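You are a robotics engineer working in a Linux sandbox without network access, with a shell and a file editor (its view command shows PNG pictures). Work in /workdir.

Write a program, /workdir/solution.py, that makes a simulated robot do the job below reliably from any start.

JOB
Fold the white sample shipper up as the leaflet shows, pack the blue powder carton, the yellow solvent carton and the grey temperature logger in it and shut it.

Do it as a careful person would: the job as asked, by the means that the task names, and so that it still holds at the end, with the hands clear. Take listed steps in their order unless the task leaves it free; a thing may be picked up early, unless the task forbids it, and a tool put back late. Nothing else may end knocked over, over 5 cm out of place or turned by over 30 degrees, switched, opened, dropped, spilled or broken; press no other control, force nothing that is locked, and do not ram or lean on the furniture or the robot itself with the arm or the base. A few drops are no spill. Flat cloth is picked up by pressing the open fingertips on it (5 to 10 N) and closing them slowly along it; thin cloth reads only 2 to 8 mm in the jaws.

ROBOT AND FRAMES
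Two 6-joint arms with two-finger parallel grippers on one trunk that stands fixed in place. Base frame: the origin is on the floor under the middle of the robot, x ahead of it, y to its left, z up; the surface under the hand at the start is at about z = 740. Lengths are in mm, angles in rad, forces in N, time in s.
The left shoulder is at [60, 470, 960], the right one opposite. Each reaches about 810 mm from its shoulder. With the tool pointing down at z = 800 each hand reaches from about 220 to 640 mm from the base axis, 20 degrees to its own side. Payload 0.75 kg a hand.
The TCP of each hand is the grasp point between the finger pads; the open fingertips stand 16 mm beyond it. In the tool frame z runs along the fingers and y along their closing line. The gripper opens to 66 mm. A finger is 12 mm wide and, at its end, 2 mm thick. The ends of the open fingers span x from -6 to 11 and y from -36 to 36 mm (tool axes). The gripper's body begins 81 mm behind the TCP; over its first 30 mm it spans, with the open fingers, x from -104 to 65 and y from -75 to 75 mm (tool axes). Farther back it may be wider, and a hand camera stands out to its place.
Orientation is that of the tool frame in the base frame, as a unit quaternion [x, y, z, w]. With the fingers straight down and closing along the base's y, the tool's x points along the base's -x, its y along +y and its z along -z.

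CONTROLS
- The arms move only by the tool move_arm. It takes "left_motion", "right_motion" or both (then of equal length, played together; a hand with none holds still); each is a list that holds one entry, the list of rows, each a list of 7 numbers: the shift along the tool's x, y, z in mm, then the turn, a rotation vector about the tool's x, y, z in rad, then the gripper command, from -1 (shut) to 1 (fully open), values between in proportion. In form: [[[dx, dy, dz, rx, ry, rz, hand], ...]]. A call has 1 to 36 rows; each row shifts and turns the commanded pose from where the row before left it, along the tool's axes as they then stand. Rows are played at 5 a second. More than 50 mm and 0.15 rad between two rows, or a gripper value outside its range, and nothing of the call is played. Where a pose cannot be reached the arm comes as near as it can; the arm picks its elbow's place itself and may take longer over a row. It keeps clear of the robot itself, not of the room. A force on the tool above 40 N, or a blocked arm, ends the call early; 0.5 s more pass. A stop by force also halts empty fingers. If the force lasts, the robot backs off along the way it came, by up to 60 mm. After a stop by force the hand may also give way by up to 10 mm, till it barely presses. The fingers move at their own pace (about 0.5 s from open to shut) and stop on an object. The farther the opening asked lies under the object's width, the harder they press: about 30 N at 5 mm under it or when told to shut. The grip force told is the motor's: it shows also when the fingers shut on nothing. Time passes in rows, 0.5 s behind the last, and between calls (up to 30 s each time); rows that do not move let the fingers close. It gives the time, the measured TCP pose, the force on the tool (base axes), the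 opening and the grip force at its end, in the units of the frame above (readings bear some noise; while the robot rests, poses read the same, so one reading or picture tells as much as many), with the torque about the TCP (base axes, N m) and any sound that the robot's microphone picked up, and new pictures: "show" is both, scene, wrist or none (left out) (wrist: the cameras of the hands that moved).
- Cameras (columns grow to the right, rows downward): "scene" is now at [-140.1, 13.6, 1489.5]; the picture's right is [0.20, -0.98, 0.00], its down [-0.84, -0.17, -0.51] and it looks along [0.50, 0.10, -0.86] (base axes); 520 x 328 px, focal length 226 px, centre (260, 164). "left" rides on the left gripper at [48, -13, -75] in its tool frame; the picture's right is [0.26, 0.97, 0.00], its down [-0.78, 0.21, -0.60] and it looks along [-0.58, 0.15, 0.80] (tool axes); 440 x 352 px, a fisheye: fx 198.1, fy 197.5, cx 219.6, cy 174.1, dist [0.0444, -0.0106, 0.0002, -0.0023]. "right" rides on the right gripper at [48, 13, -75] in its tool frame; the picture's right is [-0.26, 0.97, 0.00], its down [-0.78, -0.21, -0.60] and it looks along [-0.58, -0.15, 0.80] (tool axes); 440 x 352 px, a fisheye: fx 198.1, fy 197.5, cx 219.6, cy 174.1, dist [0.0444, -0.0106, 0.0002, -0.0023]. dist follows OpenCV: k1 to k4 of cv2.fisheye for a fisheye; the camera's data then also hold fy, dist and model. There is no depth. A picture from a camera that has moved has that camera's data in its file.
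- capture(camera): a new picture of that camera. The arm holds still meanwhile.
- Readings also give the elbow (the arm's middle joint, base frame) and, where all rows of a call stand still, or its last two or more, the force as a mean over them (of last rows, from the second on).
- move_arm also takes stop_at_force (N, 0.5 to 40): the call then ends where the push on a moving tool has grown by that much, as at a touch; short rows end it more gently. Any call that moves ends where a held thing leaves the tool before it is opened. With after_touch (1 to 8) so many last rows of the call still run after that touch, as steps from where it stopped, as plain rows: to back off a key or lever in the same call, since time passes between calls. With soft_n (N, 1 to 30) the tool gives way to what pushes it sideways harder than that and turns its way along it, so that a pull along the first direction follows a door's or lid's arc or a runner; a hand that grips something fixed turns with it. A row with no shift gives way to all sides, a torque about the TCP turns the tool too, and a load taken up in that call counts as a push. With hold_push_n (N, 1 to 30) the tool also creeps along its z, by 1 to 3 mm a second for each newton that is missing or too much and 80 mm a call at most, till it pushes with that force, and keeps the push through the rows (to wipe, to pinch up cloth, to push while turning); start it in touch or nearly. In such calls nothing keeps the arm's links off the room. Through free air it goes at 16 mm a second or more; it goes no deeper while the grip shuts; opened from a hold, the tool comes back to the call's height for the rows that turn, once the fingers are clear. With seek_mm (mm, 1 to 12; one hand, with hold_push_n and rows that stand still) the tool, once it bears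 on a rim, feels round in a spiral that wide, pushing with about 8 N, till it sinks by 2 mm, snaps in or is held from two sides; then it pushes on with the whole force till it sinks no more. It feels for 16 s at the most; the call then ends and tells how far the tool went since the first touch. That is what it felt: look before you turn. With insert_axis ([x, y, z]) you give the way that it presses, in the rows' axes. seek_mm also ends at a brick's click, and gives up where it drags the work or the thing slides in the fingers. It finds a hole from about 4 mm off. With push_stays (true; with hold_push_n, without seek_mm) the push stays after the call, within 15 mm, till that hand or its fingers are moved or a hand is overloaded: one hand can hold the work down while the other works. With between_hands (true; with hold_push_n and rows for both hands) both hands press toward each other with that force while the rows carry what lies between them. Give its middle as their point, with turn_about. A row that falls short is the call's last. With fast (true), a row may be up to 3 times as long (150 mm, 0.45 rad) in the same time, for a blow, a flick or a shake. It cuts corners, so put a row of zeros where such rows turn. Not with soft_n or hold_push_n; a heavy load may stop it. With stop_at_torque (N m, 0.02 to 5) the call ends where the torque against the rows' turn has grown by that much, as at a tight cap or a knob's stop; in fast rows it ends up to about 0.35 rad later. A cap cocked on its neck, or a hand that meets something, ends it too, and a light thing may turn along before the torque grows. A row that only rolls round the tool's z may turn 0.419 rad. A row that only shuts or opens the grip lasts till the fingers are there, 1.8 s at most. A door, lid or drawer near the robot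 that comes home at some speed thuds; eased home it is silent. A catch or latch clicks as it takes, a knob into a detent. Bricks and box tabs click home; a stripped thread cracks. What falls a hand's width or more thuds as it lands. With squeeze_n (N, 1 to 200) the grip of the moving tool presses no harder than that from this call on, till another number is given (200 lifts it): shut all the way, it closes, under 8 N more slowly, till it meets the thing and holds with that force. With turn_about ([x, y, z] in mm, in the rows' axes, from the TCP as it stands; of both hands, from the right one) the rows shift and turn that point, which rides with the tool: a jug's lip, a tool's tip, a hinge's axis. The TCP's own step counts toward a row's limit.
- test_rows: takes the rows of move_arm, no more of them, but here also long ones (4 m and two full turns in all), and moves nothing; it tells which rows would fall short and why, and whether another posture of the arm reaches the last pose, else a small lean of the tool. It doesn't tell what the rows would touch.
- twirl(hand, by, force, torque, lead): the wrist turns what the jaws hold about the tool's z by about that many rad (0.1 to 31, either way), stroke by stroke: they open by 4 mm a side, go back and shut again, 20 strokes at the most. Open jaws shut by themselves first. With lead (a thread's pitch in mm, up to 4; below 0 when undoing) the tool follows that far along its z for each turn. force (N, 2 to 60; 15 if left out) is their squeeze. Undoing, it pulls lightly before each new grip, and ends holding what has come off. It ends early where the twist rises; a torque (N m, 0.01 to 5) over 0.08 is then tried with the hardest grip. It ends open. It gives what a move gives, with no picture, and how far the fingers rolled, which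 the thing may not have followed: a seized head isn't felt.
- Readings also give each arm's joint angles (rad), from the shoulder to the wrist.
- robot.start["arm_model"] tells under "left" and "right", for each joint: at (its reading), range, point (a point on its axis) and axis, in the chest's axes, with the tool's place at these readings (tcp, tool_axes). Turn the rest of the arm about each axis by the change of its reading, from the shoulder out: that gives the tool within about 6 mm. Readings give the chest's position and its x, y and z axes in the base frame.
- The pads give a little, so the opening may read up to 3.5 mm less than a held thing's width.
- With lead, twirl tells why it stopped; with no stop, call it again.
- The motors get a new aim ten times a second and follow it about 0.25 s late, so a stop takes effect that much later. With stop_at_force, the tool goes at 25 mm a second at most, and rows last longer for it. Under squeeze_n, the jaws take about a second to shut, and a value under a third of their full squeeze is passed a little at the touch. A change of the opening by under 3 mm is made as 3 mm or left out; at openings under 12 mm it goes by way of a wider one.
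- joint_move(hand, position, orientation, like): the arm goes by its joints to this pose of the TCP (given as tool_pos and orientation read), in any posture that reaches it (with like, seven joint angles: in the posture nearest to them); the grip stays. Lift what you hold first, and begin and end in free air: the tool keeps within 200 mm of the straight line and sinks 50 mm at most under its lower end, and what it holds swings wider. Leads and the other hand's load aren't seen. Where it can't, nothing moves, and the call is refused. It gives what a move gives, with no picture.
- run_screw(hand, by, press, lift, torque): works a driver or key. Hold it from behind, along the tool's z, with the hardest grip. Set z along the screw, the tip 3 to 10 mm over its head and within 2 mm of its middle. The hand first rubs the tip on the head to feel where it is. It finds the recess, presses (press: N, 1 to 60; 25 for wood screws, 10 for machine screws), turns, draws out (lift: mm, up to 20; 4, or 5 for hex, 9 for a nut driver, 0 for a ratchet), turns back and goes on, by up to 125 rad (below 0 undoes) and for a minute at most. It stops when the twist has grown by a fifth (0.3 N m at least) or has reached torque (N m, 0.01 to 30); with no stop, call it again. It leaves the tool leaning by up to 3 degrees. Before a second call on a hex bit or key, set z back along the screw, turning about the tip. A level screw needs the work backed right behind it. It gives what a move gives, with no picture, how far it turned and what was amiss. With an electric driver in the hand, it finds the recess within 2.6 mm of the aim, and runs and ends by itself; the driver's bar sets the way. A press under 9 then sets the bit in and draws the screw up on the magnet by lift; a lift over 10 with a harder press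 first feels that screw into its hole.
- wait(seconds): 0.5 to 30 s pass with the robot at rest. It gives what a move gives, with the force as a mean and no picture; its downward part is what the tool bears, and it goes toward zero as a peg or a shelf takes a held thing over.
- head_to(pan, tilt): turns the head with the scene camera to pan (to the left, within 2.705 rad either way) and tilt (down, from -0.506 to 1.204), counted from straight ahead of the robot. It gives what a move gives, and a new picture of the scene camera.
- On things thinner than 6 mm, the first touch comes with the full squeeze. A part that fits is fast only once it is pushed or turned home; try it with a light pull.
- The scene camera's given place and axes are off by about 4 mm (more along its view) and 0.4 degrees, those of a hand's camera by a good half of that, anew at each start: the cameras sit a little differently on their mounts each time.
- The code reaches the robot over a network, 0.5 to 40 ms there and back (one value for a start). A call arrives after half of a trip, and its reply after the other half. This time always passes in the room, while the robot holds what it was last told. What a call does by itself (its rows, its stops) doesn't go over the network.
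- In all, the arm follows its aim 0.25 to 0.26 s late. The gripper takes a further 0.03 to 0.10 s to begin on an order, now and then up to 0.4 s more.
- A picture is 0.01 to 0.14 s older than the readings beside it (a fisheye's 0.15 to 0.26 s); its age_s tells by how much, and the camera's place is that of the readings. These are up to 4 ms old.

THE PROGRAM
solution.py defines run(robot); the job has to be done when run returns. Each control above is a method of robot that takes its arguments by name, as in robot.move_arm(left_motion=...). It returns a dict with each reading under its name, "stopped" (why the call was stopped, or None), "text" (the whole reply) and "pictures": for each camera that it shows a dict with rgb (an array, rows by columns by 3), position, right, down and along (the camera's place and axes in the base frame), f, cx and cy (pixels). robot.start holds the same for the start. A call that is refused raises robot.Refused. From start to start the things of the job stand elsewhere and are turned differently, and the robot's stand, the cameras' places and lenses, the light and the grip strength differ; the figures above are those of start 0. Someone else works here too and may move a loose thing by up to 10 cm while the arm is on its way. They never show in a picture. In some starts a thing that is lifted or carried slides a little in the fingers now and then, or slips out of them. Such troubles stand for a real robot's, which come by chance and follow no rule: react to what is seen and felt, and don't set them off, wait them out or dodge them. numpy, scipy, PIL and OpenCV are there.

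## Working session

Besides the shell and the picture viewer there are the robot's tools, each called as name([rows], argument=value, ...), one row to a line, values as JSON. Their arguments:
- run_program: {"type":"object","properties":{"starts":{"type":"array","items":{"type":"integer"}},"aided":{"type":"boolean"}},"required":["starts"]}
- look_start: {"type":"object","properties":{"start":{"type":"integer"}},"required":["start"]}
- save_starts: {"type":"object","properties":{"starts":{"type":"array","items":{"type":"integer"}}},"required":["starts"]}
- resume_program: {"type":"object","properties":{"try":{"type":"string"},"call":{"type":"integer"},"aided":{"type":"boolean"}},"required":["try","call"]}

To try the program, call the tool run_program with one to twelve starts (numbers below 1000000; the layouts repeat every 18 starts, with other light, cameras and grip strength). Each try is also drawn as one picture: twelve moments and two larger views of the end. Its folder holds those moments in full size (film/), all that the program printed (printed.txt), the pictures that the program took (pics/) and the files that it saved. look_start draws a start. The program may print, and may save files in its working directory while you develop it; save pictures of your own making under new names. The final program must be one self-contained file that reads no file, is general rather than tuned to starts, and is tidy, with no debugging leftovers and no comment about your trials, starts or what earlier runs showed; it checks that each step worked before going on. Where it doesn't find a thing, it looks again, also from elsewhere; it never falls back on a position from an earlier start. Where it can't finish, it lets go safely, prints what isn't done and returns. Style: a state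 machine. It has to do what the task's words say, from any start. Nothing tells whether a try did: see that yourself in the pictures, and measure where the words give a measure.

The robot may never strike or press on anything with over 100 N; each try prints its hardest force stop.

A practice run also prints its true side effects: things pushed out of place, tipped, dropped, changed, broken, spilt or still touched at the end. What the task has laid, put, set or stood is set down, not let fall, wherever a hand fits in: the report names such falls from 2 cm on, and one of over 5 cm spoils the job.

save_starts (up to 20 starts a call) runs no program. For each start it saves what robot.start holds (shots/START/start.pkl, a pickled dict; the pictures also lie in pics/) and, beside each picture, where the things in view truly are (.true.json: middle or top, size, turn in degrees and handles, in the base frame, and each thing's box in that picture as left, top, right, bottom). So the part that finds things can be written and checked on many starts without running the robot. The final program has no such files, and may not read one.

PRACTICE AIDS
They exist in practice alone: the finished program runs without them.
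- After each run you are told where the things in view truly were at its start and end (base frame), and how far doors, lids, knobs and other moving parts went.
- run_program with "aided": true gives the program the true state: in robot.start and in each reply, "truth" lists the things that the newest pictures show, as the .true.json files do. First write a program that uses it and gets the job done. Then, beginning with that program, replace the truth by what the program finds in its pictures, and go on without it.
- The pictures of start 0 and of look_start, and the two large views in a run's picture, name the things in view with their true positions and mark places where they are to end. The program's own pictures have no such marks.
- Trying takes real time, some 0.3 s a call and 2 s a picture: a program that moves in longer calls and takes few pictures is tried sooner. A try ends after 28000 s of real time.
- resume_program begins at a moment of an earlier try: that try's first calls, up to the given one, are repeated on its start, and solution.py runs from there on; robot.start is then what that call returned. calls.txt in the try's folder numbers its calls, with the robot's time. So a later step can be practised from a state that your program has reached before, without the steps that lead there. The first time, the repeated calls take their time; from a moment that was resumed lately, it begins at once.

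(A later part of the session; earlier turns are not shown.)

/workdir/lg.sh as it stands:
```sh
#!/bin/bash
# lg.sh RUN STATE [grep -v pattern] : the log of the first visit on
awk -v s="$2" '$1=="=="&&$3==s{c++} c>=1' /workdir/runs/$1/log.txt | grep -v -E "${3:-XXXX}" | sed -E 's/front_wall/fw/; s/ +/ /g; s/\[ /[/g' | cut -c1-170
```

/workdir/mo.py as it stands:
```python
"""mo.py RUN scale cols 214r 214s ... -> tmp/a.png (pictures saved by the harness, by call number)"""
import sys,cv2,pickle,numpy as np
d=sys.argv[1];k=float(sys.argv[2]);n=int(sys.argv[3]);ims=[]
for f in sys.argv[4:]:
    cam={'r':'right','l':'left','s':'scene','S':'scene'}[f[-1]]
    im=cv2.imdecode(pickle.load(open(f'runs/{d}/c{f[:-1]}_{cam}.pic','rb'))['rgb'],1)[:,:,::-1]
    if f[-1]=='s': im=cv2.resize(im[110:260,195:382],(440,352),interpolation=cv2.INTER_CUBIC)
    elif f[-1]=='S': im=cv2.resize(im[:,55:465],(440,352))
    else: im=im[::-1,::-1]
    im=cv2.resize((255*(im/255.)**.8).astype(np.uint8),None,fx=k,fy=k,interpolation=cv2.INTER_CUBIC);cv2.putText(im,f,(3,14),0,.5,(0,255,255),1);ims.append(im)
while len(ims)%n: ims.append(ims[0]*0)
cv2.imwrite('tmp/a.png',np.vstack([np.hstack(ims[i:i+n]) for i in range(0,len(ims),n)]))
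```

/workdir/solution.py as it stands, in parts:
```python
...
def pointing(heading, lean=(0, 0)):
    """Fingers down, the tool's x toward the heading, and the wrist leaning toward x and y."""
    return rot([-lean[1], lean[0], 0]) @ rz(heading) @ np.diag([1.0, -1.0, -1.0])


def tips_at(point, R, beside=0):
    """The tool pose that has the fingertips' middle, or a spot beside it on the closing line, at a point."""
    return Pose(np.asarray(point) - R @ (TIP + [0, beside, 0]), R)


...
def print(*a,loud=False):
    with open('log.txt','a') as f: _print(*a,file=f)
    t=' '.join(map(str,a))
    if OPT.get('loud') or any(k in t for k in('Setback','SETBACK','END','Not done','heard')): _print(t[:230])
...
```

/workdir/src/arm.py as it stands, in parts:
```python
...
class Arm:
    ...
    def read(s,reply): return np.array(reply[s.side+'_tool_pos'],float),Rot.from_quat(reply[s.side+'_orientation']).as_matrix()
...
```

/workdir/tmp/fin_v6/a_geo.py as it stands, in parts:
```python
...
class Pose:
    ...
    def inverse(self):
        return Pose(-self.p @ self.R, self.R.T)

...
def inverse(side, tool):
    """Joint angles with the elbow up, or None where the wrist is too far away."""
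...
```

```bash
cd /workdir && ./lg.sh 080_start196 PLACE | cut -c1-200 | head -70; echo; ./lg.sh 080_start195 PLACE | cut -c1-200 | head -50; python3 tmp/strokes.py '080_*'
```

```text
== 37 PLACE t=117 real=93
38 drag.hold_down 290-0 at 462 234 -13 err -11 5 0 
39 drag.feel left miss 0.4
42 drag.find_box 180-0 at 436 16 -5 err -9 6 1 
43 slide.stroke 428-0 at 436 16 -5 err -7 6 1 
45 stroke.feel left miss -0.9
45 stroke.feel right miss -1.4
45 SETBACK [('place', 1832), ('slide', 1825), ('stroke', 1804), ('to', 879)]
Setback while bringing the blank between the hands: the left arm does not reach [497. 135. 759.].
51 recover.find_box 210-0 at 428 8 -7 err -8 5 1 
== 51 PLACE t=147 real=120
52 slide.stroke 418-0 at 428 8 -7 err -7 6 1 
54 stroke.feel left miss -0.2
54 stroke.feel right miss -0.0
54 SETBACK [('place', 1832), ('slide', 1825), ('stroke', 1804), ('to', 879)]
Setback while bringing the blank between the hands: the left arm does not reach [497. 134. 759.].
60 recover.find_box 214-0 at 421 1 -8 err -8 5 0 
== 60 PLACE t=165 real=135
61 slide.stroke 416-0 at 421 1 -8 err -7 6 0 
63 stroke.feel left miss 0.0
63 stroke.feel right miss -0.3
65 stroke.find_box 172-0 at 403 -19 -56 err -9 4 1 
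65 slide.stroke 374-0 at 403 -19 -56 err -7 6 1 
66 slide.stroke 366-0 at 403 -19 -56 err -6 6 1 
68 stroke.feel left miss -0.6
68 stroke.feel right miss -1.3
70 stroke.find_box 167-0 at 405 -8 -56 err -10 4 1 
70 slide.stroke 352-0 at 405 -8 -56 err -7 5 1 
84 place.calibrate 214-0 at 405 -8 -56 err -9 4 1 
84 cal 1920-0 at 405 -8 -56 err -4 1 1 [-0.7 0. -0. 0. 3.4 1.2] [0.8 -0.3 0.1 -0.7 -0.2 1.9]
== 84 SIDES t=233 real=191
85 sides.hold_down 289-0 at 405 -8 -56 err -3 2 1 
87 sides.work 207-1 at 405 -7 -56 err -5 1 1 
88 bite.feel left miss -0.5
92 sides.work 218-0 215-0 213-0 214-0 at 406 -8 -56 err -6 1 1 LS8(+0)
93 bite.feel left miss 0.2
97 sides.work 204-0 204-0 204-0 205-0 at 406 -8 -56 err -5 1 1 LS33(-1)
101 sides.work 174-0 141-31 135-51 135-47 at 407 -9 -56 err -6 2 1 LBE-12(-0) LS86(-1) LFE-12(+2)
104 sides.hold_down 280-0 at 407 -9 -56 err -6 1 1 
106 sides.work 212-1 at 407 -9 -56 err -3 3 1 
107 bite.feel right miss -1.5
111 sides.work 158-30 201-1 200-1 199-1 at 406 -8 -56 err -2 3 1 RS39(-1)
115 sides.work 204-1 203-1 203-1 164-47 at 406 -8 -56 err -2 3 1 RBE-7(+0) RS84(-1) RFE-7(+1)
119 sides.work 209-1 209-1 134-74 156-44 at 407 -8 -56 err -3 3 1 RBE-13(+0) RS87(-1) RFE-12(+0)
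== 121 FRONT_EARS t=352 real=292
122 slide.stroke 345-1 at 406 -6 -56 err -4 2 1 
124 stroke.feel left miss 0.5
124 stroke.feel right miss 0.0
126 stroke.find_box 149-0 at 379 -21 -16 err -5 2 1 
126 slide.stroke 368-0 at 379 -21 -16 err -5 2 1 
127 slide.stroke 349-0 at 379 -21 -16 err -4 2 1 
129 stroke.feel left miss 0.9
129 stroke.feel right miss 0.6
131 stroke.find_box 156-0 at 378 -31 -3 err -4 2 1 
131 slide.stroke 390-0 at 378 -31 -3 err -4 2 1 
133 front_ears.hold_down 324-0 at 378 -31 -3 err -4 1 1 
135 ears.take 187-0 at 379 -32 -3 err -2 2 1 
140 ears.fold 250-0 241-0 217-0 at 379 -31 -3 err -3 2 1 LFE87(-0)
141 ears.take 328-0 at 379 -31 -3 err -3 1 1 
146 ears.fold 282-0 268-0 248-17 at 380 -31 -2 err -3 2 0 RS84(-1) RFE87(-1)
== 148 BACK_EARS t=442 real=369
149 slide.stroke 381-0 at 380 -30 -2 err -4 1 0 
151 stroke.feel left miss 0.6
151 stroke.feel right miss 0.6
153 stroke.find_box 160-0 at 381 32 -1 err -5 1 0 
153 slide.stroke 376-0 at 381 32 -1 err -5 2 1 
155 back_ears.hold_down 329-0 at 381 32 -1 err -4 1 1 
157 ears.take 224-0 at 381 32 -1 err -7 2 0 
162 ears.fold 266-0 269-0 244-0 at 381 32 -1 err -5 2 1 LBE86(+4)
163 ears.take 280-0 at 381 32 -1 err -6 3 0 

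== 31 PLACE t=106 real=80
32 drag.hold_down 187-0 at 254 307 24 err -8 4 1 
33 drag.feel left miss 1.8
36 SETBACK [('place', 1832), ('slide', 1823), ('drag', 1774), ('find_box', 1105)]
Setback while bringing the blank between the hands: the shipper is not to be seen.
42 recover.find_box 152-0 at 337 101 10 err -5 3 1 
== 42 PLACE t=129 real=99
43 slide.stroke 345-0 at 337 101 10 err -3 7 1 
45 stroke.feel left miss 0.2
45 stroke.feel right miss -1.9
47 stroke.find_box 129-0 at 302 12 -41 err -5 3 1 
47 slide.stroke 329-0 at 302 12 -41 err -3 6 1 
48 slide.stroke 312-0 at 302 12 -41 err -2 6 1 
50 stroke.feel left miss 0.2
50 stroke.feel right miss -0.3
52 stroke.find_box 137-0 at 330 -3 -58 err -5 3 1 
52 slide.stroke 332-0 at 330 -3 -58 err -2 6 1 
66 place.calibrate 172-0 at 330 -3 -58 err -4 4 1 
66 cal 1730-0 at 330 -3 -58 err -1 6 1 [-2. -0.2 0.6 1.7 2. 3.8] [1.9 0.2 -0.4 -1.8 -2.8 -0.1]
== 66 SIDES t=207 real=162
67 sides.hold_down 233-0 at 330 -3 -58 err -1 7 1 
69 sides.work 166-0 at 330 -3 -58 err -1 6 1 
70 bite.feel left miss -0.5
74 sides.work 170-0 167-0 163-0 113-3 at 330 -3 -58 err -2 6 1 
75 bite.feel left miss -0.2
79 sides.work 169-0 169-0 168-0 113-3 at 331 -3 -58 err -2 5 1 
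80 bite.feel left miss -0.4
84 sides.work 158-0 156-0 155-0 158-0 at 331 -3 -58 err -1 5 1 LS32(-1)
88 sides.work 139-0 109-42 112-64 111-57 at 331 -3 -58 err -2 5 1 LFE-8(-2) LS85(-1) LBE-8(+0)
91 sides.hold_down 219-0 at 331 -4 -58 err -1 5 1 
93 sides.work 185-0 at 331 -5 -58 err -1 8 1 
94 bite.feel right miss 0.5
98 sides.work 180-0 181-0 180-0 180-0 at 331 -4 -58 err -1 8 1 RS30(-2)
102 sides.work 178-0 179-0 106-70 105-74 at 331 -4 -57 err -2 7 1 RBE-12(+0) RS86(-1) RFE-12(+1)
== 104 FRONT_EARS t=320 real=252
105 slide.stroke 284-0 at 330 -2 -57 err -0 7 1 
107 stroke.feel left miss 1.9
107 stroke.feel right miss -0.2
109 stroke.find_box 165-0 at 360 -29 -18 err -2 5 1 RS80(+5)
109 slide.stroke 371-0 at 360 -29 -18 err 1 7 1 
110 slide.stroke 353-0 at 360 -29 -18 err 0 7 1 
112 stroke.feel left miss 1.8
112 stroke.feel right miss 0.0
114 stroke.find_box 167-0 at 371 -37 -5 err -1 6 1 
114 slide.stroke 399-0 at 371 -37 -5 err 1 8 1 
115 slide.stroke 382-0 at 371 -37 -5 err 1 8 1 
117 stroke.feel left miss 0.3
117 stroke.feel right miss 0.4
119 stroke.find_box 166-0 at 375 -37 -2 err -1 6 1 
119 slide.stroke 390-0 at 375 -37 -2 err 0 7 1 
080_start195 0.90 0.71 | strokes 6 grip 23.3 bites/turns (4, 1)
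080_start196 0.86 0.73 | strokes 6 grip 22.6 bites/turns (3, 2)
080_start197 1.01 0.84 | strokes 5 grip 20.8 bites/turns (2, 2)
080_start198 0.77 0.82 0.75 | strokes 5 grip 33.0 bites/turns (2, 2)
080_start199 0.83 0.75 0.85 0.72 | strokes 6 grip 33.2 bites/turns (2, 2)
080_start200 0.88 0.73 | strokes 4 grip 33.2 bites/turns (2, 1)
080_start201 0.96 0.85 1.02 0.81 | strokes 7 grip 33.4 bites/turns (2, 2)
080_start202 0.88 0.51 0.28 | strokes 8 grip 33.8 bites/turns (3, 1)
080_start203 0.63 | strokes 5 grip 33.3 bites/turns (3, 1)
080_start204 0.93 0.77 | strokes 4 grip 25.4 bites/turns (2, 2)
080_start205 0.88 0.83 | strokes 5 grip 33.4 bites/turns (2, 2)
080_start206 0.70 0.87 0.80 | strokes 5 grip 33.4 bites/turns (2, 2)
```

```bash
cd /workdir && cat fin/c_arm.py
```

```text
# ---------------------------------------------------------------------------- the arms

OPEN = 66.0
TIP = np.array([5.0, 0.0, 16.0])
PLATE_EDGE, PLATE_TOP = 185.0, 832.0
NO_FORCE = np.zeros(3)
ROWS_PER_CALL = 36
STRETCHED = 42


class Setback(Exception):
    """A step has not worked."""


class Unreachable(Setback):
    """A planned motion is beyond the arm, or its way is not free."""


class Slip(Setback):
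    """The robot has stopped, and dropped its commanded poses, because something left the fingers."""


def pointing(heading, lean=(0, 0)):
    """Fingers down, the tool's x toward the heading, and the wrist leaning toward x and y."""
    return rot([-lean[1], lean[0], 0]) @ rz(heading) @ np.diag([1.0, -1.0, -1.0])


def tips_at(point, R, beside=0):
    """The tool pose that has the fingertips' middle, or a spot beside it on the closing line, at a point."""
    return Pose(np.asarray(point) - R @ (TIP + [0, beside, 0]), R)


def steps_to(first, last, step):
    """Evenly spaced values that lead from the first to the last, without the first."""
    return np.linspace(first, last, max(1, int(np.ceil(abs(last - first) / step))) + 1)[1:]


def cuboid(xs, ys, zs):
    return np.array(list(itertools.product(xs, ys, zs)), float)


def plate_gap(points):
    """How far points stay in front of the plate that carries the arms, or above it."""
    return np.maximum(points[:, 0] - PLATE_EDGE, points[:, 2] - PLATE_TOP).min()


@functools.lru_cache(maxsize=None)
def hand_shape(width):
    """The gripper in its tool frame: the faces of its convex parts, and points all over them."""
    finger = np.vstack([cuboid((0, 10), (0, 2), (16,)), cuboid((-26, 28), (0, 28), (-55,)),
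                        cuboid((-22, 20), (4, 26), (-80,))]) + [0, width / 2, 0]
    parts = [finger, finger * [1, -1, 1],
             cuboid((-18, 15), (-75, 75), (-103, -80)), cuboid((-35, 22), (-28, 28), (-215, -95)),
             cuboid((-104, -35), (-22, 22), (-142, -97)), cuboid((15, 64), (-24, 24), (-96, -70))]
    between = np.array([a + (b - a) * k / 8 for part in parts for a, b in itertools.combinations(part, 2)
                        for k in range(1, 8)])
    between = between[np.unique((between / 14).round(), axis=0, return_index=True)[1]]
    return [np.unique(ConvexHull(part).equations.round(4), axis=0) for part in parts], np.vstack(parts + [between])


class Arm:
    """One arm's planned state, and the commands that get its soft, sticky joints there.

    Joint angles are kept as they would read; `offsets` lead from them to the true angles. The tables
    give each joint's stiffness (N m per degree) and how far weight and friction leave it behind its aim.
    """

    STIFFNESS = np.array([146, 250, 230, 60, 100, 10.4]) * RAD
    SAG = np.array([0, 0.19, 0.12, 1.0, 0.4, 0])
    DRY_FRICTION = np.array([0.13, 0.38, 0.36, 0.1, 0.2, 0.1])
    LOAD_FRICTION = np.array([0, 0.105, 0, 0, 0, 0])

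    def __init__(self, side):
        self.side, self.sign = side, SIGN[side]
        self.offsets, self.slip = np.zeros(6), np.zeros(6)
        self.q = self.command = None
        self.width, self.force = OPEN, NO_FORCE
        self.rest = Pose((290, -450 * self.sign, 1000), pointing(180))

    def path(self):
        return Path(self)

    def pose_at(self, q):
        return forward(self.side, q + self.offsets)

    def solve(self, pose):
        q = inverse(self.side, pose)
        if q is None or (q - self.offsets < JOINT_LOW).any() or (q - self.offsets > JOINT_HIGH).any():
            raise Unreachable(f'the {self.side} arm does not reach {pose.p.round()}')
        return q - self.offsets

    def jacobian(self, q, point=TIP):
        """How a point of the tool moves, and how the tool turns, with each joint (per radian)."""
        tool, axes, origins = chain(self.side, q + self.offsets)
        return np.vstack([np.cross(axes, tool @ point - origins).T, axes.T])

    def points(self):
        """Points all over the hand and the forearm."""
        tool, _, origins = chain(self.side, self.q + self.offsets)
        forearm = np.linspace(origins[2], origins[3], 15)[:, None] + cuboid(*[(-22, 22)] * 3)
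        return np.vstack([tool @ hand_shape(2 * round(self.width / 2))[1], forearm.reshape(-1, 3)])

    def clears_plate(self, q, width):
        """Whether the hand keeps off the robot's plate, both truly and as the robot reckons."""
        own = hand_shape(2 * round(width / 2))[1]
        return all(plate_gap(forward(self.side, angles) @ own) > 4 for angles in (q, q + self.offsets))

    def clearance(self, q, width, points):
        """The gap between the hand or forearm and these points, the robot's plate or the table."""
        tool, _, origins = chain(self.side, q + self.offsets)
        faces, own = hand_shape(2 * round(width / 2))
        placed = tool @ own
        gaps = [plate_gap(placed) + 10, placed[own[:, 2] < -50, 2].min() - TABLE]
        local = tool.inverse() @ points
        local = local[np.linalg.norm(local - [0, 0, -100], axis=1) < 190]
        gaps += [(local @ part[:, :3].T + part[:, 3]).max(1).min(initial=60) for part in faces]
        way = unit(origins[3] - origins[2])
        nearest = origins[2] + np.clip((points - origins[2]) @ way, 0, FOREARM)[:, None] * way
        return min(*gaps, np.linalg.norm(points - nearest, axis=1).min(initial=100) - 35)

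    def aim(self, q, force, lead):
        """The pose to command so that the arm stands at q and its fingertips exert the force."""
        self.slip = np.clip(self.slip + lead + (q - self.q) / 0.1, -1, 1)
        self.q, self.force = q, force
        tool, axes, origins = chain(self.side, q)
        masses = ((1, origins[1:3].mean(0), 0.8), (2, origins[2:4].mean(0), 0.7),
                  (5, origins[3] + tool.R[:, 2] * 70, 0.9))
        weight = sum(np.cross(axes, centre - origins)[:, 2] * (np.arange(6) <= link) * mass
                     for link, centre, mass in masses) * -9.81e-3
        push = force @ self.jacobian(q)[:3] / 1000
        friction = self.slip * (self.DRY_FRICTION + self.LOAD_FRICTION * abs(weight - push))
        return forward(self.side, q - self.SAG * weight + push / self.STIFFNESS + friction)

    def row(self, target, width):
        """The row of move_arm that takes the commanded pose to the target."""
        step = self.command.inverse() @ target
        self.command, self.width = target, width
        return [float(value) for value in (*step.p, *rotvec(step.R) * RAD, 2 * width / OPEN - 1)]


class Path:
    """A motion of one arm, built up row by row: joint angles, opening and force at the fingertips."""

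    def __init__(self, arm):
        self.arm, self.q, self.width, self.force = arm, arm.q, arm.width, arm.force
        self.steps = []

    @property
    def pose(self):
        return self.arm.pose_at(self.q)

    def _add(self, q, lead=0):
        self.q = q
        self.steps.append((q, self.width, self.force, lead))

    def to(self, pose, force=None):
        """One row to a pose close by."""
        q = self.arm.solve(pose)
        if abs(q - self.q).max() > 60:
            raise Unreachable(f'the {self.arm.side} wrist would flip over')
        self.force = self.force if force is None else np.array(force, float)
        self._add(q)
        return self

    def line(self, pose, step=25, force=None):
        start, first = self.pose, self.force
        shift, turn = start.distance(pose)
        for part in steps_to(0, 1, 1 / max(shift / step, turn / min(6.3, 0.57 * step), 1)):
            self.to(start.toward(pose, part), None if force is None else first + (force - first) * part)
        return self

    def by(self, shift, step=25):
        return self.line(self.pose.shifted(shift), step)

    def back(self, distance):
        """Withdraw along the fingers."""
        return self.by(-distance * self.pose.R[:, 2])

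    def swing(self, pose):
        """Go to a pose by the joints."""
        start, goal = self.q, self.arm.solve(pose)
        poses = [self.arm.pose_at(q) for q in np.linspace(start, goal, 9)]
        pace = (np.array([a.distance(b) for a, b in zip(poses, poses[1:])]) / [40, 7.8]).max()
        for part in steps_to(0, 1, 1 / max(8 * pace, 1)):
            self._add(start + (goal - start) * part)
        return self

    def grip(self, width, rows=0):
        self.width = width
        return self.pause(rows)

    def press(self, force, rows=3):
        """Change the force at the fingertips without moving."""
        for value in np.linspace(self.force, force, rows + 1)[1:]:
            self.force = value
            self._add(self.q)
        return self

    def ease(self, way, rows):
        """Take up the joints' friction for a motion that will set off this way."""
        lead = np.sign(np.linalg.solve(self.arm.jacobian(self.q), [*way, 0, 0, 0]).round(5)) * 2 / rows
        for _ in range(rows):
            self._add(self.q, lead)
        return self

    def pause(self, rows):
        for _ in range(rows):
            self._add(self.q)
        return self

    def gaps(self, points):
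        return np.array([self.arm.clearance(q, width, points) for q, width, _, _ in self.steps])


class Rig:
    """Plays paths on the robot and keeps its newest readings."""

    def __init__(self, robot):
        self.robot, self.reply, self.clicks = robot, robot.start, 0
        self.left, self.right = self.arms = Arm('left'), Arm('right')

    def call(self, name, **arguments):
        try:
            reply = getattr(self.robot, name)(**arguments)
        except self.robot.Refused as refusal:
            raise Unreachable(str(refusal)) from None
        self.reply = {**self.reply, **reply}
        self.clicks += sum(line.count('click') for line in reply['text'].splitlines() if line.startswith('heard'))
        return reply

    def joints(self, arm):
        return np.delete(self.reply[arm.side + '_joint angles'], 2) / RAD

    def tool(self, arm):
        """Where the tool truly is, by the readings."""
        return arm.pose_at(self.joints(arm))

    def opening(self, arm):
        return self.reply[arm.side + '_width']

    def command(self, arm, pose):
        """Go to a pose by the robot's own planner, which makes the commanded pose known."""
        like = np.insert(arm.solve(pose), 2, 0) * RAD
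        reply = self.call('joint_move', hand=arm.side, position=pose.p.tolist(),
                          orientation=Rotation.from_matrix(pose.R).as_quat().tolist(), like=like.tolist())
        if reply['stopped']:
            raise Setback(f"a move ended early: {reply['stopped']}")
        arm.command = pose

    def settle(self, arm, pose):
        """Start afresh from a pose in free air."""
        self.command(arm, pose)
        arm.q, arm.force, arm.slip = self.joints(arm), NO_FORCE, np.zeros(6)

    def regain(self, arm, width):
        """After a move that ended early: set the opening, draw back from wherever the hand is, and settle."""
        tool, grip = read_tool(self.reply, arm.side), 2 * width / OPEN - 1
        inward = unit(shoulder(arm.side) - tool.p) * (self.joints(arm)[2] < STRETCHED)
        away = unit(tool.R[2] - UP + tool.R.T @ inward) * 15 * (tool.p[2] < TABLE + 190)
        rows = [[0, 0, 0, 0, 0, 0, grip]] * 4 + [[*away.tolist(), 0, 0, 0, grip]] * 5
        self.call('move_arm', squeeze_n=200, **{arm.side + '_motion': [rows]})
        arm.width = width
        try:
            self.settle(arm, read_tool(self.reply, arm.side).shifted(12 * UP))
        except Unreachable:
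            self.settle(arm, arm.rest)

    def set_down(self, arm):
        """Lower what a hand holds until it touches."""
        tool = read_tool(self.reply, arm.side)
        count = int(np.clip((tool.p[2] - TABLE - 20) / 5, 1, ROWS_PER_CALL))
        rows = [[*(-5 * tool.R[2]).tolist(), 0, 0, 0, -1]] * count
        self.call('move_arm', stop_at_force=15, **{arm.side + '_motion': [rows]})

    def play(self, *paths, show='none', **options):
        """Play a path of one hand, or one of each hand together."""
        length = max(len(path.steps) for path in paths)
        motions = {path.arm.side + '_motion': [] for path in paths}
        for steps in zip(*(path.pause(length - len(path.steps)).steps for path in paths)):
            moves = [(path.arm, path.arm.command, path.arm.aim(q, force, lead), width)
                     for path, (q, width, force, lead) in zip(paths, steps)]
            pieces = int((np.array([start.distance(end) for _, start, end, _ in moves]) / [49, 8.5]).max()) + 1
            for (arm, start, end, width), rows in zip(moves, motions.values()):
                rows += [arm.row(start.toward(end, (k + 1) / pieces), width) for k in range(pieces)]
        while rows:
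            part = {name: [rows[:ROWS_PER_CALL]] for name, rows in motions.items()}
            for rows in motions.values():
                del rows[:ROWS_PER_CALL]
            reply = self.call('move_arm', show='none' if rows else show, **options, **part)
            short = [line for line in reply['text'].splitlines() if 'out of reach' in line]
            if 'left the tool' in (reply['stopped'] or ''):
                raise Slip('something has left the fingers')
            if reply['stopped'] or short:
                raise Setback(f"a move ended early: {reply['stopped'] or short[0]}")
        return reply

    def wait(self, seconds):
        self.call('wait', seconds=seconds)
```

```bash
cd /workdir && python3 tmp/strokes.py '080_start202' v; grep -n "stroke\|drag\|SETB\|^==" runs/080_start202/log.txt | cut -c1-160 | head -70
```

```text
51 25 22 [ 2  0 14] [-2  6 12] [-1  0 12] [3 6 6] [756.2, 755.9, 757.5, 759.3]
103 57 29 [ 5 -2 14] [10 -5  5] [0 0 9] [-10  -9  13] [756.6, 756.2, 757.7, 760.1]
108 29 8 [ 6 -8 11] [11 -5  5] [ 4  4 10] [-11  -8  13] [756.5, 756.0, 757.6, 759.0]
113 21 5 [ 4 -4 10] [13 -6  6] [-1  0 12] [-10  -7  12] [756.1, 755.9, 757.6, 758.5]
118 14 4 [ 5 -5  9] [14 -7  6] [ 5  5 12] [-10  -6  12] [756.0, 756.0, 757.6, 758.3]
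123 10 2 [-1  1 12] [13 -7  6] [ 2  4 15] [-12  -6  13] [755.8, 756.0, 757.6, 758.2]
128 8 2 [ 1  0 13] [13 -6  6] [ 3  2 12] [-8 -3 12] [755.9, 755.9, 757.7, 758.3]
150 2 1 [ 2 -4 12] [  7 -10   6] [-1 -3 11] [ -6 -12  10] [755.7, 756.5, 757.8, 757.7]
080_start202 0.88 0.51 0.28 | strokes 8 grip 33.8 bites/turns (3, 1)
1:== 0 SURVEY t=0 real=0
3:== 3 CALIBRATE t=4 real=9
6:== 12 CLEAR t=40 real=36
9:== 18 CLEAR t=58 real=50
12:== 24 CLEAR t=81 real=67
15:== 30 CLEAR t=104 real=83
18:== 36 CLEAR t=126 real=100
21:== 42 CLEAR t=149 real=117
23:== 43 PLACE t=150 real=118
24:44 drag.hold_down 189-0 at 317 333 -79 err 5 -3 -0 
25:45 drag.feel left miss -0.1
26:48 drag.find_box 131-0 at 306 54 -74 err 4 -2 -0 
27:49 slide.stroke 281-0 at 306 54 -74 err 3 -4 -1 
28:51 stroke.feel left miss -0.0
29:51 stroke.feel right miss -0.7
30:53 stroke.find_box 146-0 at 334 6 -52 err 4 -2 -1 
31:53 slide.stroke 338-0 at 334 6 -52 err 3 -4 -1 
34:== 67 SIDES t=223 real=176
47:== 100 FRONT_EARS t=324 real=256
48:101 slide.stroke 319-0 at 337 5 -52 err 2 -2 -1 
49:103 stroke.feel left miss 0.7
50:103 stroke.feel right miss 0.3
51:105 stroke.find_box 132-0 at 353 -20 -23 err 0 -3 -0 RS73(+11)
52:105 slide.stroke 336-0 at 353 -20 -23 err 1 -4 -0 RS73(+9)
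53:106 slide.stroke 346-0 at 353 -20 -23 err 2 -4 -0 RS73(+7)
54:108 stroke.feel left miss 0.3
55:108 stroke.feel right miss -0.3
56:110 stroke.find_box 164-0 at 358 -25 -15 err -0 -3 -1 RS73(+6)
57:110 slide.stroke 374-1 at 358 -25 -15 err 1 -3 -1 RS73(+4)
58:111 slide.stroke 366-0 at 358 -25 -15 err 1 -3 -1 
59:113 stroke.feel left miss -0.0
60:113 stroke.feel right miss 0.2
61:115 stroke.find_box 167-0 at 360 -27 -10 err 1 -3 -0 
62:115 slide.stroke 378-0 at 360 -27 -10 err 1 -3 -1 
63:116 slide.stroke 371-0 at 360 -27 -10 err 1 -4 -1 
64:118 stroke.feel left miss 0.4
65:118 stroke.feel right miss -0.1
66:120 stroke.find_box 172-0 at 362 -28 -6 err 1 -3 -0 
67:120 slide.stroke 366-0 at 362 -28 -6 err 1 -4 -0 
68:121 slide.stroke 372-0 at 362 -28 -6 err 2 -4 -0 
69:123 stroke.feel left miss -0.1
70:123 stroke.feel right miss 0.8
71:125 stroke.find_box 170-0 at 363 -28 -4 err 1 -3 -0 
72:125 slide.stroke 369-0 at 363 -28 -4 err 2 -4 -0 
73:126 slide.stroke 384-0 at 363 -28 -4 err 2 -3 -0 
74:128 stroke.feel left miss 0.1
75:128 stroke.feel right miss -0.7
76:130 stroke.find_box 170-0 at 364 -30 -2 err 1 -2 -1 
77:130 slide.stroke 366-0 at 364 -30 -2 err 1 -3 -1 
83:== 147 BACK_EARS t=447 real=364
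84:148 slide.stroke 376-0 at 367 -29 -1 err 2 -3 -1 
85:150 stroke.feel left miss 0.2
86:150 stroke.feel right miss -0.4
87:152 stroke.find_box 168-0 at 373 36 0 err 1 -4 -0 
88:152 slide.stroke 367-0 at 373 36 0 err 2 -4 -0 
94:== 169 FRONT_WALL t=526 real=437
101:== 190 FRONT_WALL t=591 real=490
102:== 190 LOCK t=591 real=490
103:== 190 LID t=591 real=490
107:== 203 TUCKS t=641 real=544
111:== 211 TUCKS t=675 real=582
114:== 217 TUCKS t=700 real=609
117:== 224 PACK t=720 real=624
122:== 230 PACK t=743 real=641
127:== 236 PACK t=766 real=655
132:== 242 PACK t=785 real=667
133:== 242 SHUT t=785 real=667
135:== 253 CHECK t=815 real=689
```

```bash
cd /workdir && cat tmp/strokes.py; python3 tmp/strokes.py '080_start20[136]' v; python3 tmp/strokes.py '080_start19[59]' v; sed -n '/def feel/,/def lift_off/p' fin/d_cell.py; grep -n "LOST_TURN\|FOLLOWS\|BLANK_MIDDLE =\|^CARD" fin/*.py
```

```text
import pickle,glob,sys,re,numpy as np
V=len(sys.argv)>2
for d in sorted(glob.glob('runs/'+sys.argv[1])):
    f=open(d+'/replies.pkl','rb');R=[];box=None
    while 1:
        try: n,name,w,kw,r,t=pickle.load(f)
        except EOFError: break
        for x in t or []:
            if x['name']=='white sample shipper': box=x
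        R.append((n,w,kw,r,box))
    out=[]
    for i,(n,w,kw,r,b) in enumerate(R):
        if w.endswith('slide.stroke') and 'squeeze_n' in kw and i+2<len(R) and not R[i+1][3]['stopped']:
            a,c=r,R[i+1][3];b2=R[i+2][4]
            ang=lambda r:np.degrees(np.arctan2(*(np.array(r['left_tool_pos'])-r['right_tool_pos'])[1::-1]))
            turn=ang(c)-ang(a);got=(b2['yaw']-b['yaw']+180)%360-180
            if abs(turn)>25: out.append(f'{got/turn:.2f}')
            if V: print(n,f'{turn:.0f} {got:.0f}',*[np.round(x[s+'_contact_force']).astype(int) for s in('left','right') for x in(a,c)],[x[s+'_tool_pos'][2] for s in('left','right') for x in(a,c)])
    ff=[r['right_finger_force'] for n,w,kw,r,b in R if w=='pack.put_in']
    lifts=sum(w.endswith('work.bite') for n,w,kw,r,b in R)//2,sum(w.endswith('turn_over') for n,w,kw,r,b in R)//3
    print(d[5:],*out,'| strokes',sum(w.endswith('slide.stroke') for n,w,kw,r,b in R)//5,'grip',max(ff,default=0),'bites/turns',lifts)
48 -56 -54 [ 1  1 18] [-10   8  14] [4 4 9] [ -4 -10  10] [761.2, 760.7, 762.1, 757.7]
53 -57 -48 [ 6 -2 12] [-9  7 15] [8 7 9] [ 6 -2  8] [761.2, 760.8, 762.9, 757.3]
58 -34 -35 [ 0  0 12] [-10   8  14] [ 2  2 10] [11  4  6] [761.3, 760.8, 761.9, 759.0]
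63 10 11 [ 3 -2 11] [11 -6  6] [ 3  2 12] [-10  -8  13] [761.1, 761.3, 760.2, 761.3]
114 54 44 [ 2 -1  9] [12  0  7] [ 3  2 13] [ -6 -11  12] [760.7, 761.3, 758.7, 759.4]
119 11 10 [-6  4 13] [11 -2  5] [7 7 8] [1 8 7] [761.3, 761.4, 757.4, 757.8]
141 1 1 [ 0 -1 13] [ 6 -8  8] [ 1  0 12] [ -6 -14  10] [761.5, 761.1, 757.3, 757.7]
080_start201 0.96 0.85 1.02 0.81 | strokes 7 grip 33.4 bites/turns (2, 2)
45 9 9 [ 2 -5  9] [-9 12 13] [3 6 8] [2 8 7] [756.4, 756.3, 755.1, 755.6]
97 55 35 [ 0 -1 13] [12 -4  7] [ 2  2 10] [-10 -10  13] [758.1, 755.9, 755.0, 755.6]
102 22 11 [-4  1 10] [12 -6  5] [-3 -6 12] [0 3 4] [756.9, 755.6, 755.2, 755.8]
107 9 5 [ 0 -1 13] [13 -6  5] [ 5  5 10] [0 7 5] [756.0, 755.5, 755.3, 755.4]
129 1 1 [ 0 -2 12] [  8 -11   6] [ 8  6 14] [ -6 -13  11] [755.6, 755.8, 755.4, 754.5]
080_start203 0.63 | strokes 5 grip 33.3 bites/turns (3, 1)
45 -57 -40 [ 3  2 16] [-10  11  14] [1 1 7] [8 1 6] [760.9, 761.3, 757.2, 756.5]
50 -54 -47 [ 2  1 15] [-8  9 14] [ 2  2 12] [10  2  6] [760.7, 761.7, 757.7, 756.7]
101 55 44 [-3  2 11] [10 -2  6] [-2 -2 12] [ -8 -10  12] [761.6, 761.3, 756.3, 757.7]
106 17 13 [ 5 -4 10] [13 -6  4] [ 3  4 12] [-11  -6  13] [761.3, 761.4, 756.2, 756.7]
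128 0 0 [ 0 -2 15] [ 7 -9  6] [1 0 9] [ -6 -12  10] [761.2, 761.1, 756.3, 756.5]
080_start206 0.70 0.87 0.80 | strokes 5 grip 33.4 bites/turns (2, 2)
45 -57 -51 [ 0 -1 12] [-8  8 12] [-1  0 10] [11  8  8] [757.5, 759.8, 757.6, 757.9]
50 -20 -17 [ 1 -2 11] [-10   8  13] [ 5  4 11] [8 9 7] [759.3, 759.9, 758.2, 758.4]
107 56 40 [ 3 -3  9] [10 -3  4] [-1  0 14] [-8 -6 13] [761.0, 760.1, 758.2, 757.5]
112 20 13 [-3  3 12] [11 -3  5] [ 4  5 10] [-11  -5  13] [760.1, 759.6, 758.5, 758.2]
117 7 3 [ 1 -2 10] [13 -6  5] [ 2  2 11] [-12  -3  13] [759.6, 759.7, 758.5, 758.4]
139 1 2 [-1 -2 10] [ 5 -8  5] [ 3  2 14] [ -6 -12  12] [759.4, 758.2, 758.4, 758.1]
080_start195 0.90 0.71 | strokes 6 grip 23.3 bites/turns (4, 1)
48 -57 -47 [ 3 -4  9] [-10  11  14] [ 8  8 10] [11  3  7] [756.9, 756.9, 759.9, 759.2]
53 -58 -44 [ 4 -1 10] [-10   8  12] [ 6  5 13] [10  5  5] [756.9, 757.3, 760.0, 759.3]
58 -36 -31 [ 3 -3 10] [-10  10  14] [ 5  4 11] [12  6  7] [756.9, 757.1, 759.8, 759.5]
109 56 40 [ 5 -4  8] [12 -4  5] [ 2  2 14] [-13 -12  12] [757.0, 756.3, 759.2, 760.3]
114 18 12 [ 0  0 11] [13 -6  5] [ 3  4 11] [-13  -7  14] [756.3, 756.2, 759.3, 759.8]
136 9 7 [ 3 -4 10] [ 9 -9  6] [ 6  6 14] [-10 -15  13] [756.4, 756.7, 759.1, 759.6]
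080_start199 0.83 0.75 0.85 0.72 | strokes 6 grip 33.2 bites/turns (2, 2)
    def feel(self, arm, height, beside=0):
        """Learn from a fingertip that rests on a surface of known height."""
        tool, corners = self.rig.tool(arm), cuboid((0, 10), (beside - 1, beside + 1), (16,))
        lowest = corners[(tool @ corners)[:, 2].argmin()]
        miss = TABLE + height - (tool @ lowest)[2]
        if abs(miss) < 10:
            self.eyes.learn_height(arm.side, arm.jacobian(self.rig.joints(arm), lowest)[2] * RAD, miss)
            self.take_offsets()

    def obstacles(self, arm, besides=None):
        other = self.left if arm is self.right else self.right
        things = [item.points() for name, item in self.items.items() if name != besides]
        raised = self.box.points()
        return np.vstack([other.points(), self.table.wall, raised[raised[:, 2] > TABLE + 6], *things])

    def route(self, arm, goal, width=None):
        """A free path through the air."""
        start, obstacles, best = arm.path().pose, self.obstacles(arm), (0, None)
        width = arm.width if width is None else width
        over_start, over_goal, behind_goal = start.shifted(60 * UP), goal.shifted(60 * UP), goal @ Pose((0, 0, -70))
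        detours = [[], [over_goal], [over_start], [over_start, over_goal], [behind_goal],
                   [start.shifted(130 * UP), goal.shifted(130 * UP)], [arm.rest], [over_start, arm.rest, behind_goal]]
        at_ends = min(arm.clearance(q, width, obstacles) for q in (arm.q, arm.solve(goal)))
        for detour in detours:
            path = arm.path().grip(width)
            try:
                for pose in detour + [goal]:
                    path.swing(pose)
            except Unreachable:
                continue
            gap = path.gaps(obstacles).min()
            if gap >= min(20, at_ends - 1):
                return path
            best = max(best, (gap, path), key=lambda entry: entry[0])
        if best[1] is None:
            raise Unreachable(f'the {arm.side} hand has no free way to {goal.p.round()}')
        return best[1]

    def withdraw(self):
        """Take both hands to their places of rest."""
        away = [arm for arm in self.rig.arms if max(arm.path().pose.distance(arm.rest)) > 30]
        if away:
            self.rig.play(*(self.route(arm, arm.rest) for arm in away))

    def over(self, point, heading, lean=(0, 0), beside=0):
        """A pose with the fingers down, given in the box frame."""
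        return self.box.pose @ tips_at(point, pointing(heading, lean), beside)

    def hold_down(self, arm, spot, heading, lean, push=20):
        """Press the card on the table with the shut fingertips."""
        at = lambda height: self.over((*spot, height), heading, lean)
        self.track(self.look(self.route(arm, at(70), 0)))
        self.rig.play(arm.path().line(at(15)).line(at(CARD), 6).press(-push * UP), squeeze_n=200)

    def lift_off(self, *arms):
fin/a_geo.py:19:CARD = 2.9
fin/a_geo.py:186:BLANK_MIDDLE = np.array([0.0, 46.0, 0.0])
fin/f_job.py:28:FOLLOWS, LOST_TURN = 0.85, 4
fin/f_job.py:196:                self.stroke(target, np.clip((turn + LOST_TURN * np.sign(turn) * (abs(turn) > 4)) / FOLLOWS, -62, 62))
```

```bash
cd /workdir && ls runs/080_start202/pics | sed -n 1,200p | tr '\n' ' ' | cut -c1-3000; sed -n 100,135p runs/080_start202/calls.txt | cut -c1-200
```

```text
000_left.json 000_left.png 000_right.json 000_right.png 000_scene.json 000_scene.png 003_scene.json 003_scene.png 004_left.json 004_left.png 006_left.json 006_left.png 008_left.json 008_left.png 011_right.json 011_right.png 012_right.json 012_right.png 014_right.json 014_right.png 017_scene.json 017_scene.png 018_scene.json 018_scene.png 019_right.json 019_right.png 019_scene.json 019_scene.png 023_right.json 023_right.png 023_scene.json 023_scene.png 025_scene.json 025_scene.png 026_left.json 026_left.png 026_scene.json 026_scene.png 030_left.json 030_left.png 030_scene.json 030_scene.png 033_scene.json 033_scene.png 034_right.json 034_right.png 034_scene.json 034_scene.png 038_right.json 038_right.png 038_scene.json 038_scene.png 041_scene.json 041_scene.png 042_left.json 042_left.png 042_scene.json 042_scene.png 046_left.json 046_left.png 046_scene.json 046_scene.png 048_scene.json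 048_scene.png 049_right.json 049_right.png 049_scene.json 049_scene.png 053_right.json 053_right.png 053_scene.json 053_scene.png 055_scene.json 055_scene.png 056_left.json 056_left.png 056_scene.json 056_scene.png 061_scene.json 061_scene.png 062_left.json 062_left.png 062_right.json 062_right.png 062_scene.json 062_scene.png 066_left.json 066_left.png 066_right.json 066_right.png 066_scene.json 066_scene.png 068_left.json 068_left.png 069_left.json 069_left.png 071_left.json 071_left.png 072_left.json 072_left.png 073_left.json 073_left.png 076_right.json 076_right.png 077_right.json 077_right.png 078_right.json 078_right.png 080_right.json 080_right.png 081_right.json 081_right.png 083_scene.json 083_scene.png 084_right.json 084_right.png 084_scene.json 084_scene.png 086_left.json 086_left.png 086_scene.json 086_scene.png 091_left.json 091_left.png 091_scene.json 091_scene.png 096_left.json 096_left.png 096_scene.json 096_scene.png 099_left.json 099_left.png 099_scene.json 099_scene.png 101_right.json 101_right.png 101_scene.json 101_scene.png 106_right.json 106_right.png 106_scene.json 106_scene.png 111_right.json 111_right.png 111_scene.json 111_scene.png 115_right.json 115_right.png 115_scene.json 115_scene.png 118_left.json 118_left.png 118_right.json 118_right.png 118_scene.json 118_scene.png 122_left.json 122_left.png 122_right.json 122_right.png 122_scene.json 122_scene.png 123_left.json 123_left.png 123_right.json 123_right.png 123_scene.json 123_scene.png 127_left.json 127_left.png 127_right.json 127_right.png 127_scene.json 127_scene.png 128_left.json 128_left.png 128_right.json 128_right.png 128_scene.json 128_scene.png 132_left.json 132_left.png 132_right.json 132_right.png 132_scene.json 132_scene.png 133_left.json 133_left.png 133_right.json 133_right.png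 133_scene.json 133_scene.png 137_left.json 137_left.png 137_right.json 137_right.png 137_scene.json 137_scene.png 138_left.json 138_left.png 
100 324.4 s move_arm
101 328.4 s move_arm
102 330.3 s move_arm
103 331.4 s move_arm
104 334.8 s move_arm
105 336.9 s move_arm
106 338.8 s move_arm
107 340.7 s move_arm
108 341.9 s move_arm
109 344.0 s move_arm
110 346.1 s move_arm
111 348.0 s move_arm
112 349.9 s move_arm
113 351.0 s move_arm
114 353.0 s move_arm
115 355.1 s move_arm
116 356.8 s move_arm
117 358.7 s move_arm
118 359.8 s move_arm
119 361.4 s move_arm
120 363.5 s move_arm
121 365.1 s move_arm
122 367.1 s move_arm
123 368.2 s move_arm
124 369.7 s move_arm
125 371.9 s move_arm
126 373.6 s move_arm
127 375.5 s move_arm
128 376.8 s move_arm
129 378.1 s move_arm
130 380.3 s move_arm
131 383.6 s move_arm
132 386.7 s move_arm
133 389.4 s move_arm
134 393.1 s move_arm
135 396.0 s move_arm
```

```bash
cd /workdir && python3 mo.py 080_start202 1.0 3 115s 115r 118l 118r 122s 128r
```

```text
Traceback (most recent call last):
  File "/workdir/mo.py", line 6, in <module>
    im=cv2.imdecode(pickle.load(open(f'runs/{d}/c{f[:-1]}_{cam}.pic','rb'))['rgb'],1)[:,:,::-1]
                                ~~~~^^^^^^^^^^^^^^^^^^^^^^^^^^^^^^^^^^^^^^
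FileNotFoundError: [Errno 2] No such file or directory: 'runs/080_start202/c118_left.pic'
```

View /workdir/tmp/a.png

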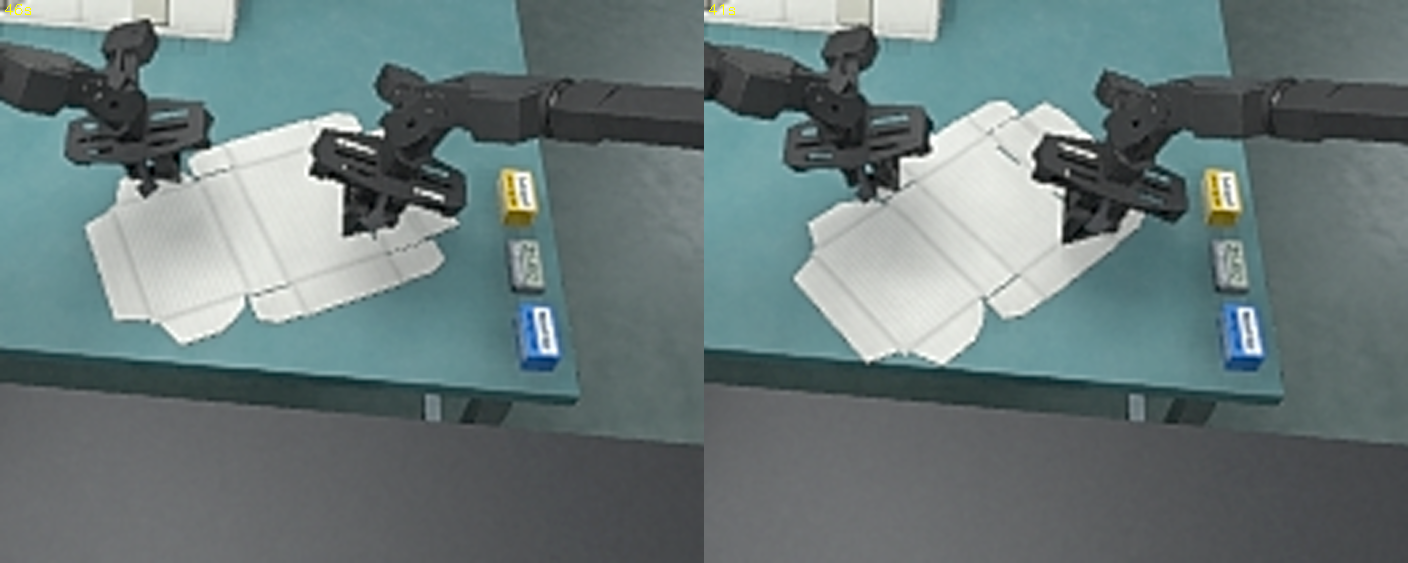

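```bash
cd /workdir && ls runs/080_start202/*.pic | sed 's/.*\///' | grep -E "^c1[012][0-9]_" | tr '\n' ' '; python3 mo.py 080_start202 1.0 3 105s 110s 115s 116l 116r 125s
```

```text
c101_left.pic c101_right.pic c101_scene.pic c105_left.pic c105_right.pic c105_scene.pic c106_left.pic c106_right.pic c106_scene.pic c110_left.pic c110_right.pic c110_scene.pic c111_left.pic c111_right.pic c111_scene.pic c115_left.pic c115_right.pic c115_scene.pic c116_left.pic c116_right.pic c116_scene.pic c120_left.pic c120_right.pic c120_scene.pic c121_left.pic c121_right.pic c121_scene.pic c125_left.pic c125_right.pic c125_scene.pic c126_left.pic c126_right.pic c126_scene.pic 
```

View /workdir/tmp/a.png

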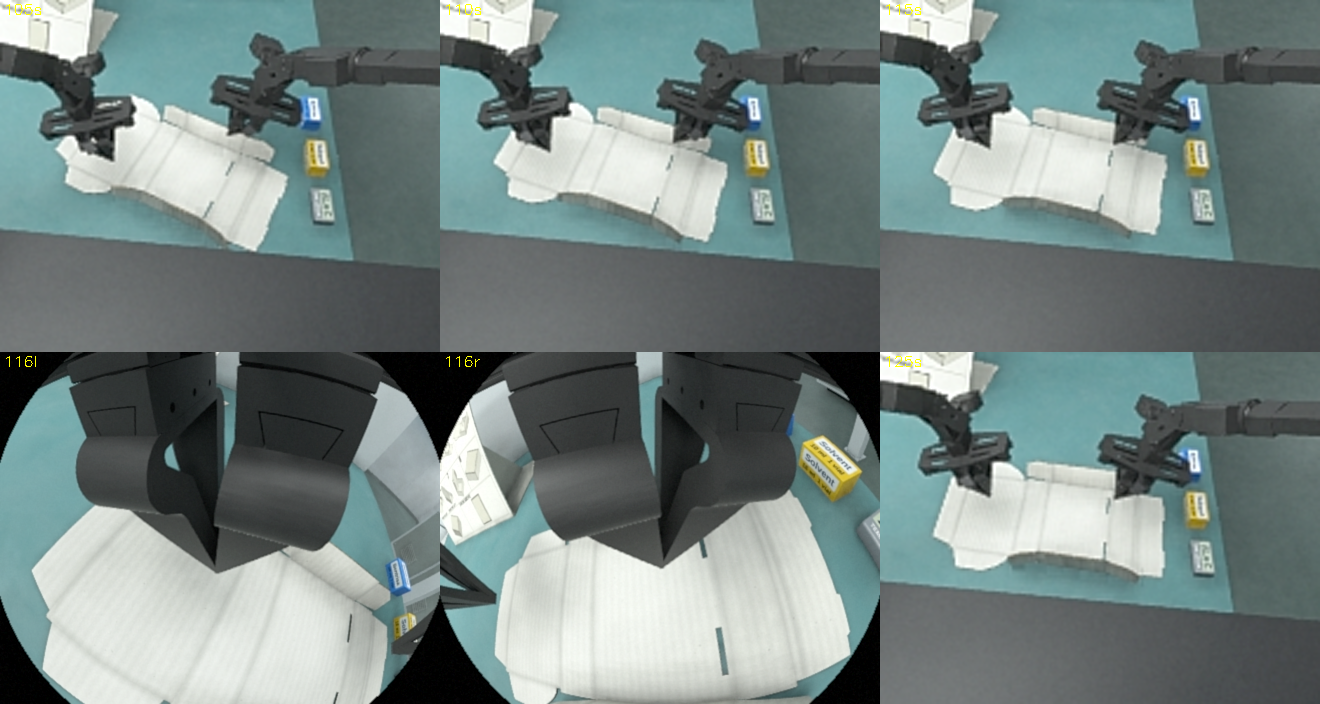

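```bash
cd /workdir && grep -n "JOINT_LOW\|JOINT_HIGH\|^SIGN" fin/*.py | head; sed -n '/^def inverse/,/^def /p' fin/a_geo.py; cat > tmp/t_r.py <<'E'
exec(open('solution.py').read().split('\nOPT = ')[0])
for x in (380,420,460,480,497,520,540):
  for y in (60,100,135,170,220):
    lx=np.interp(x,(370,500),(0,-25))
    p=tips_at(np.array([x,y,743.]),pointing(180,(lx,20)))
    q=inverse('left',p);print(x,y,None if q is None else q.round(0))
E
python3 tmp/t_r.py
```

```text
fin/a_geo.py:105:SIGN = {'left': -1.0, 'right': 1.0}
fin/a_geo.py:106:JOINT_LOW = np.array([-173.0, -102.0, 29.0, -173.0, 8.0, -173.0])
fin/a_geo.py:107:JOINT_HIGH = np.array([173.0, 68.3, 176.0, 173.0, 124.0, 173.0])
fin/c_arm.py:88:        if q is None or (q - self.offsets < JOINT_LOW).any() or (q - self.offsets > JOINT_HIGH).any():
def inverse(side, tool):
    """Joint angles with the elbow up, or None where the wrist is too far away."""
    sign, upper = SIGN[side], np.linalg.norm(UPPER_ARM)
    wrist = tool.p - tool.R[:, 2] * HAND - shoulder(side)
    bend_cos = (wrist @ wrist - upper ** 2 - FOREARM ** 2) / (2 * upper * FOREARM)
    if abs(bend_cos) > 1:
        return None
    bend, crank = np.arccos(bend_cos) / RAD, bearing(UPPER_ARM[::-2])
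    lift = bearing([wrist[2], np.hypot(*wrist[:2])]) - bearing([upper + FOREARM * bend_cos, FOREARM * sin(bend)])
    rest = (rz(bearing(wrist)) @ ry(lift + bend)).T @ tool.R
    return np.array([sign * bearing(wrist), lift - crank, bend + crank, sign * bearing(rest[:, 2]),
                     np.arccos(np.clip(rest[2, 2], -1, 1)) / RAD, sign * bearing([-rest[2, 0], rest[2, 1]])])


def read_tool(reply, side):
380 60 [47. 41. 92. 22. 34. 29.]
380 100 [ 43.  37. 100.  26.  31.  22.]
380 135 [ 39.  34. 106.  30.  29.  14.]
380 170 [ 35.  32. 111.  34.  28.   7.]
380 220 [ 29.  29. 118.  38.  27.  -4.]
420 60 [46. 42. 89. 15. 28. 34.]
420 100 [42. 38. 97. 20. 25. 25.]
420 135 [ 38.  36. 103.  25.  23.  17.]
420 170 [ 34.  33. 109.  31.  22.   8.]
420 220 [ 28.  30. 115.  39.  21.  -6.]
460 60 [45. 44. 86.  5. 23. 40.]
460 100 [41. 40. 94. 11. 19. 31.]
460 135 [ 37.  38. 101.  18.  17.  21.]
460 170 [ 34.  35. 106.  27.  15.   9.]
460 220 [ 27.  32. 112.  42.  14. -12.]
480 60 [44. 46. 85. -1. 21. 45.]
480 100 [41. 42. 93.  5. 16. 36.]
480 135 [37. 39. 99. 13. 14. 25.]
480 170 [ 33.  36. 104.  25.  12.   9.]
480 220 [ 27.  34. 111.  46.  11. -17.]
497 60 [44. 47. 83. -7. 19. 50.]
497 100 [40. 43. 91. -2. 14. 42.]
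497 135 [37. 40. 98.  8. 11. 30.]
497 170 [ 33.  38. 103.  23.   9.  11.]
497 220 [ 27.  35. 109.  53.   8. -24.]
520 60 [42. 49. 78. -5. 21. 46.]
520 100 [38. 45. 86.  0. 16. 38.]
520 135 [35. 42. 93.  9. 13. 27.]
520 170 [31. 40. 98. 21. 11. 12.]
520 220 [ 25.  37. 104.  45.  10. -17.]
540 60 [41. 52. 73. -3. 23. 43.]
540 100 [37. 48. 81.  3. 19. 35.]
540 135 [34. 45. 88. 10. 16. 25.]
540 170 [30. 42. 93. 20. 14. 12.]
540 220 [ 24.  39. 100.  38.  12. -11.]
```

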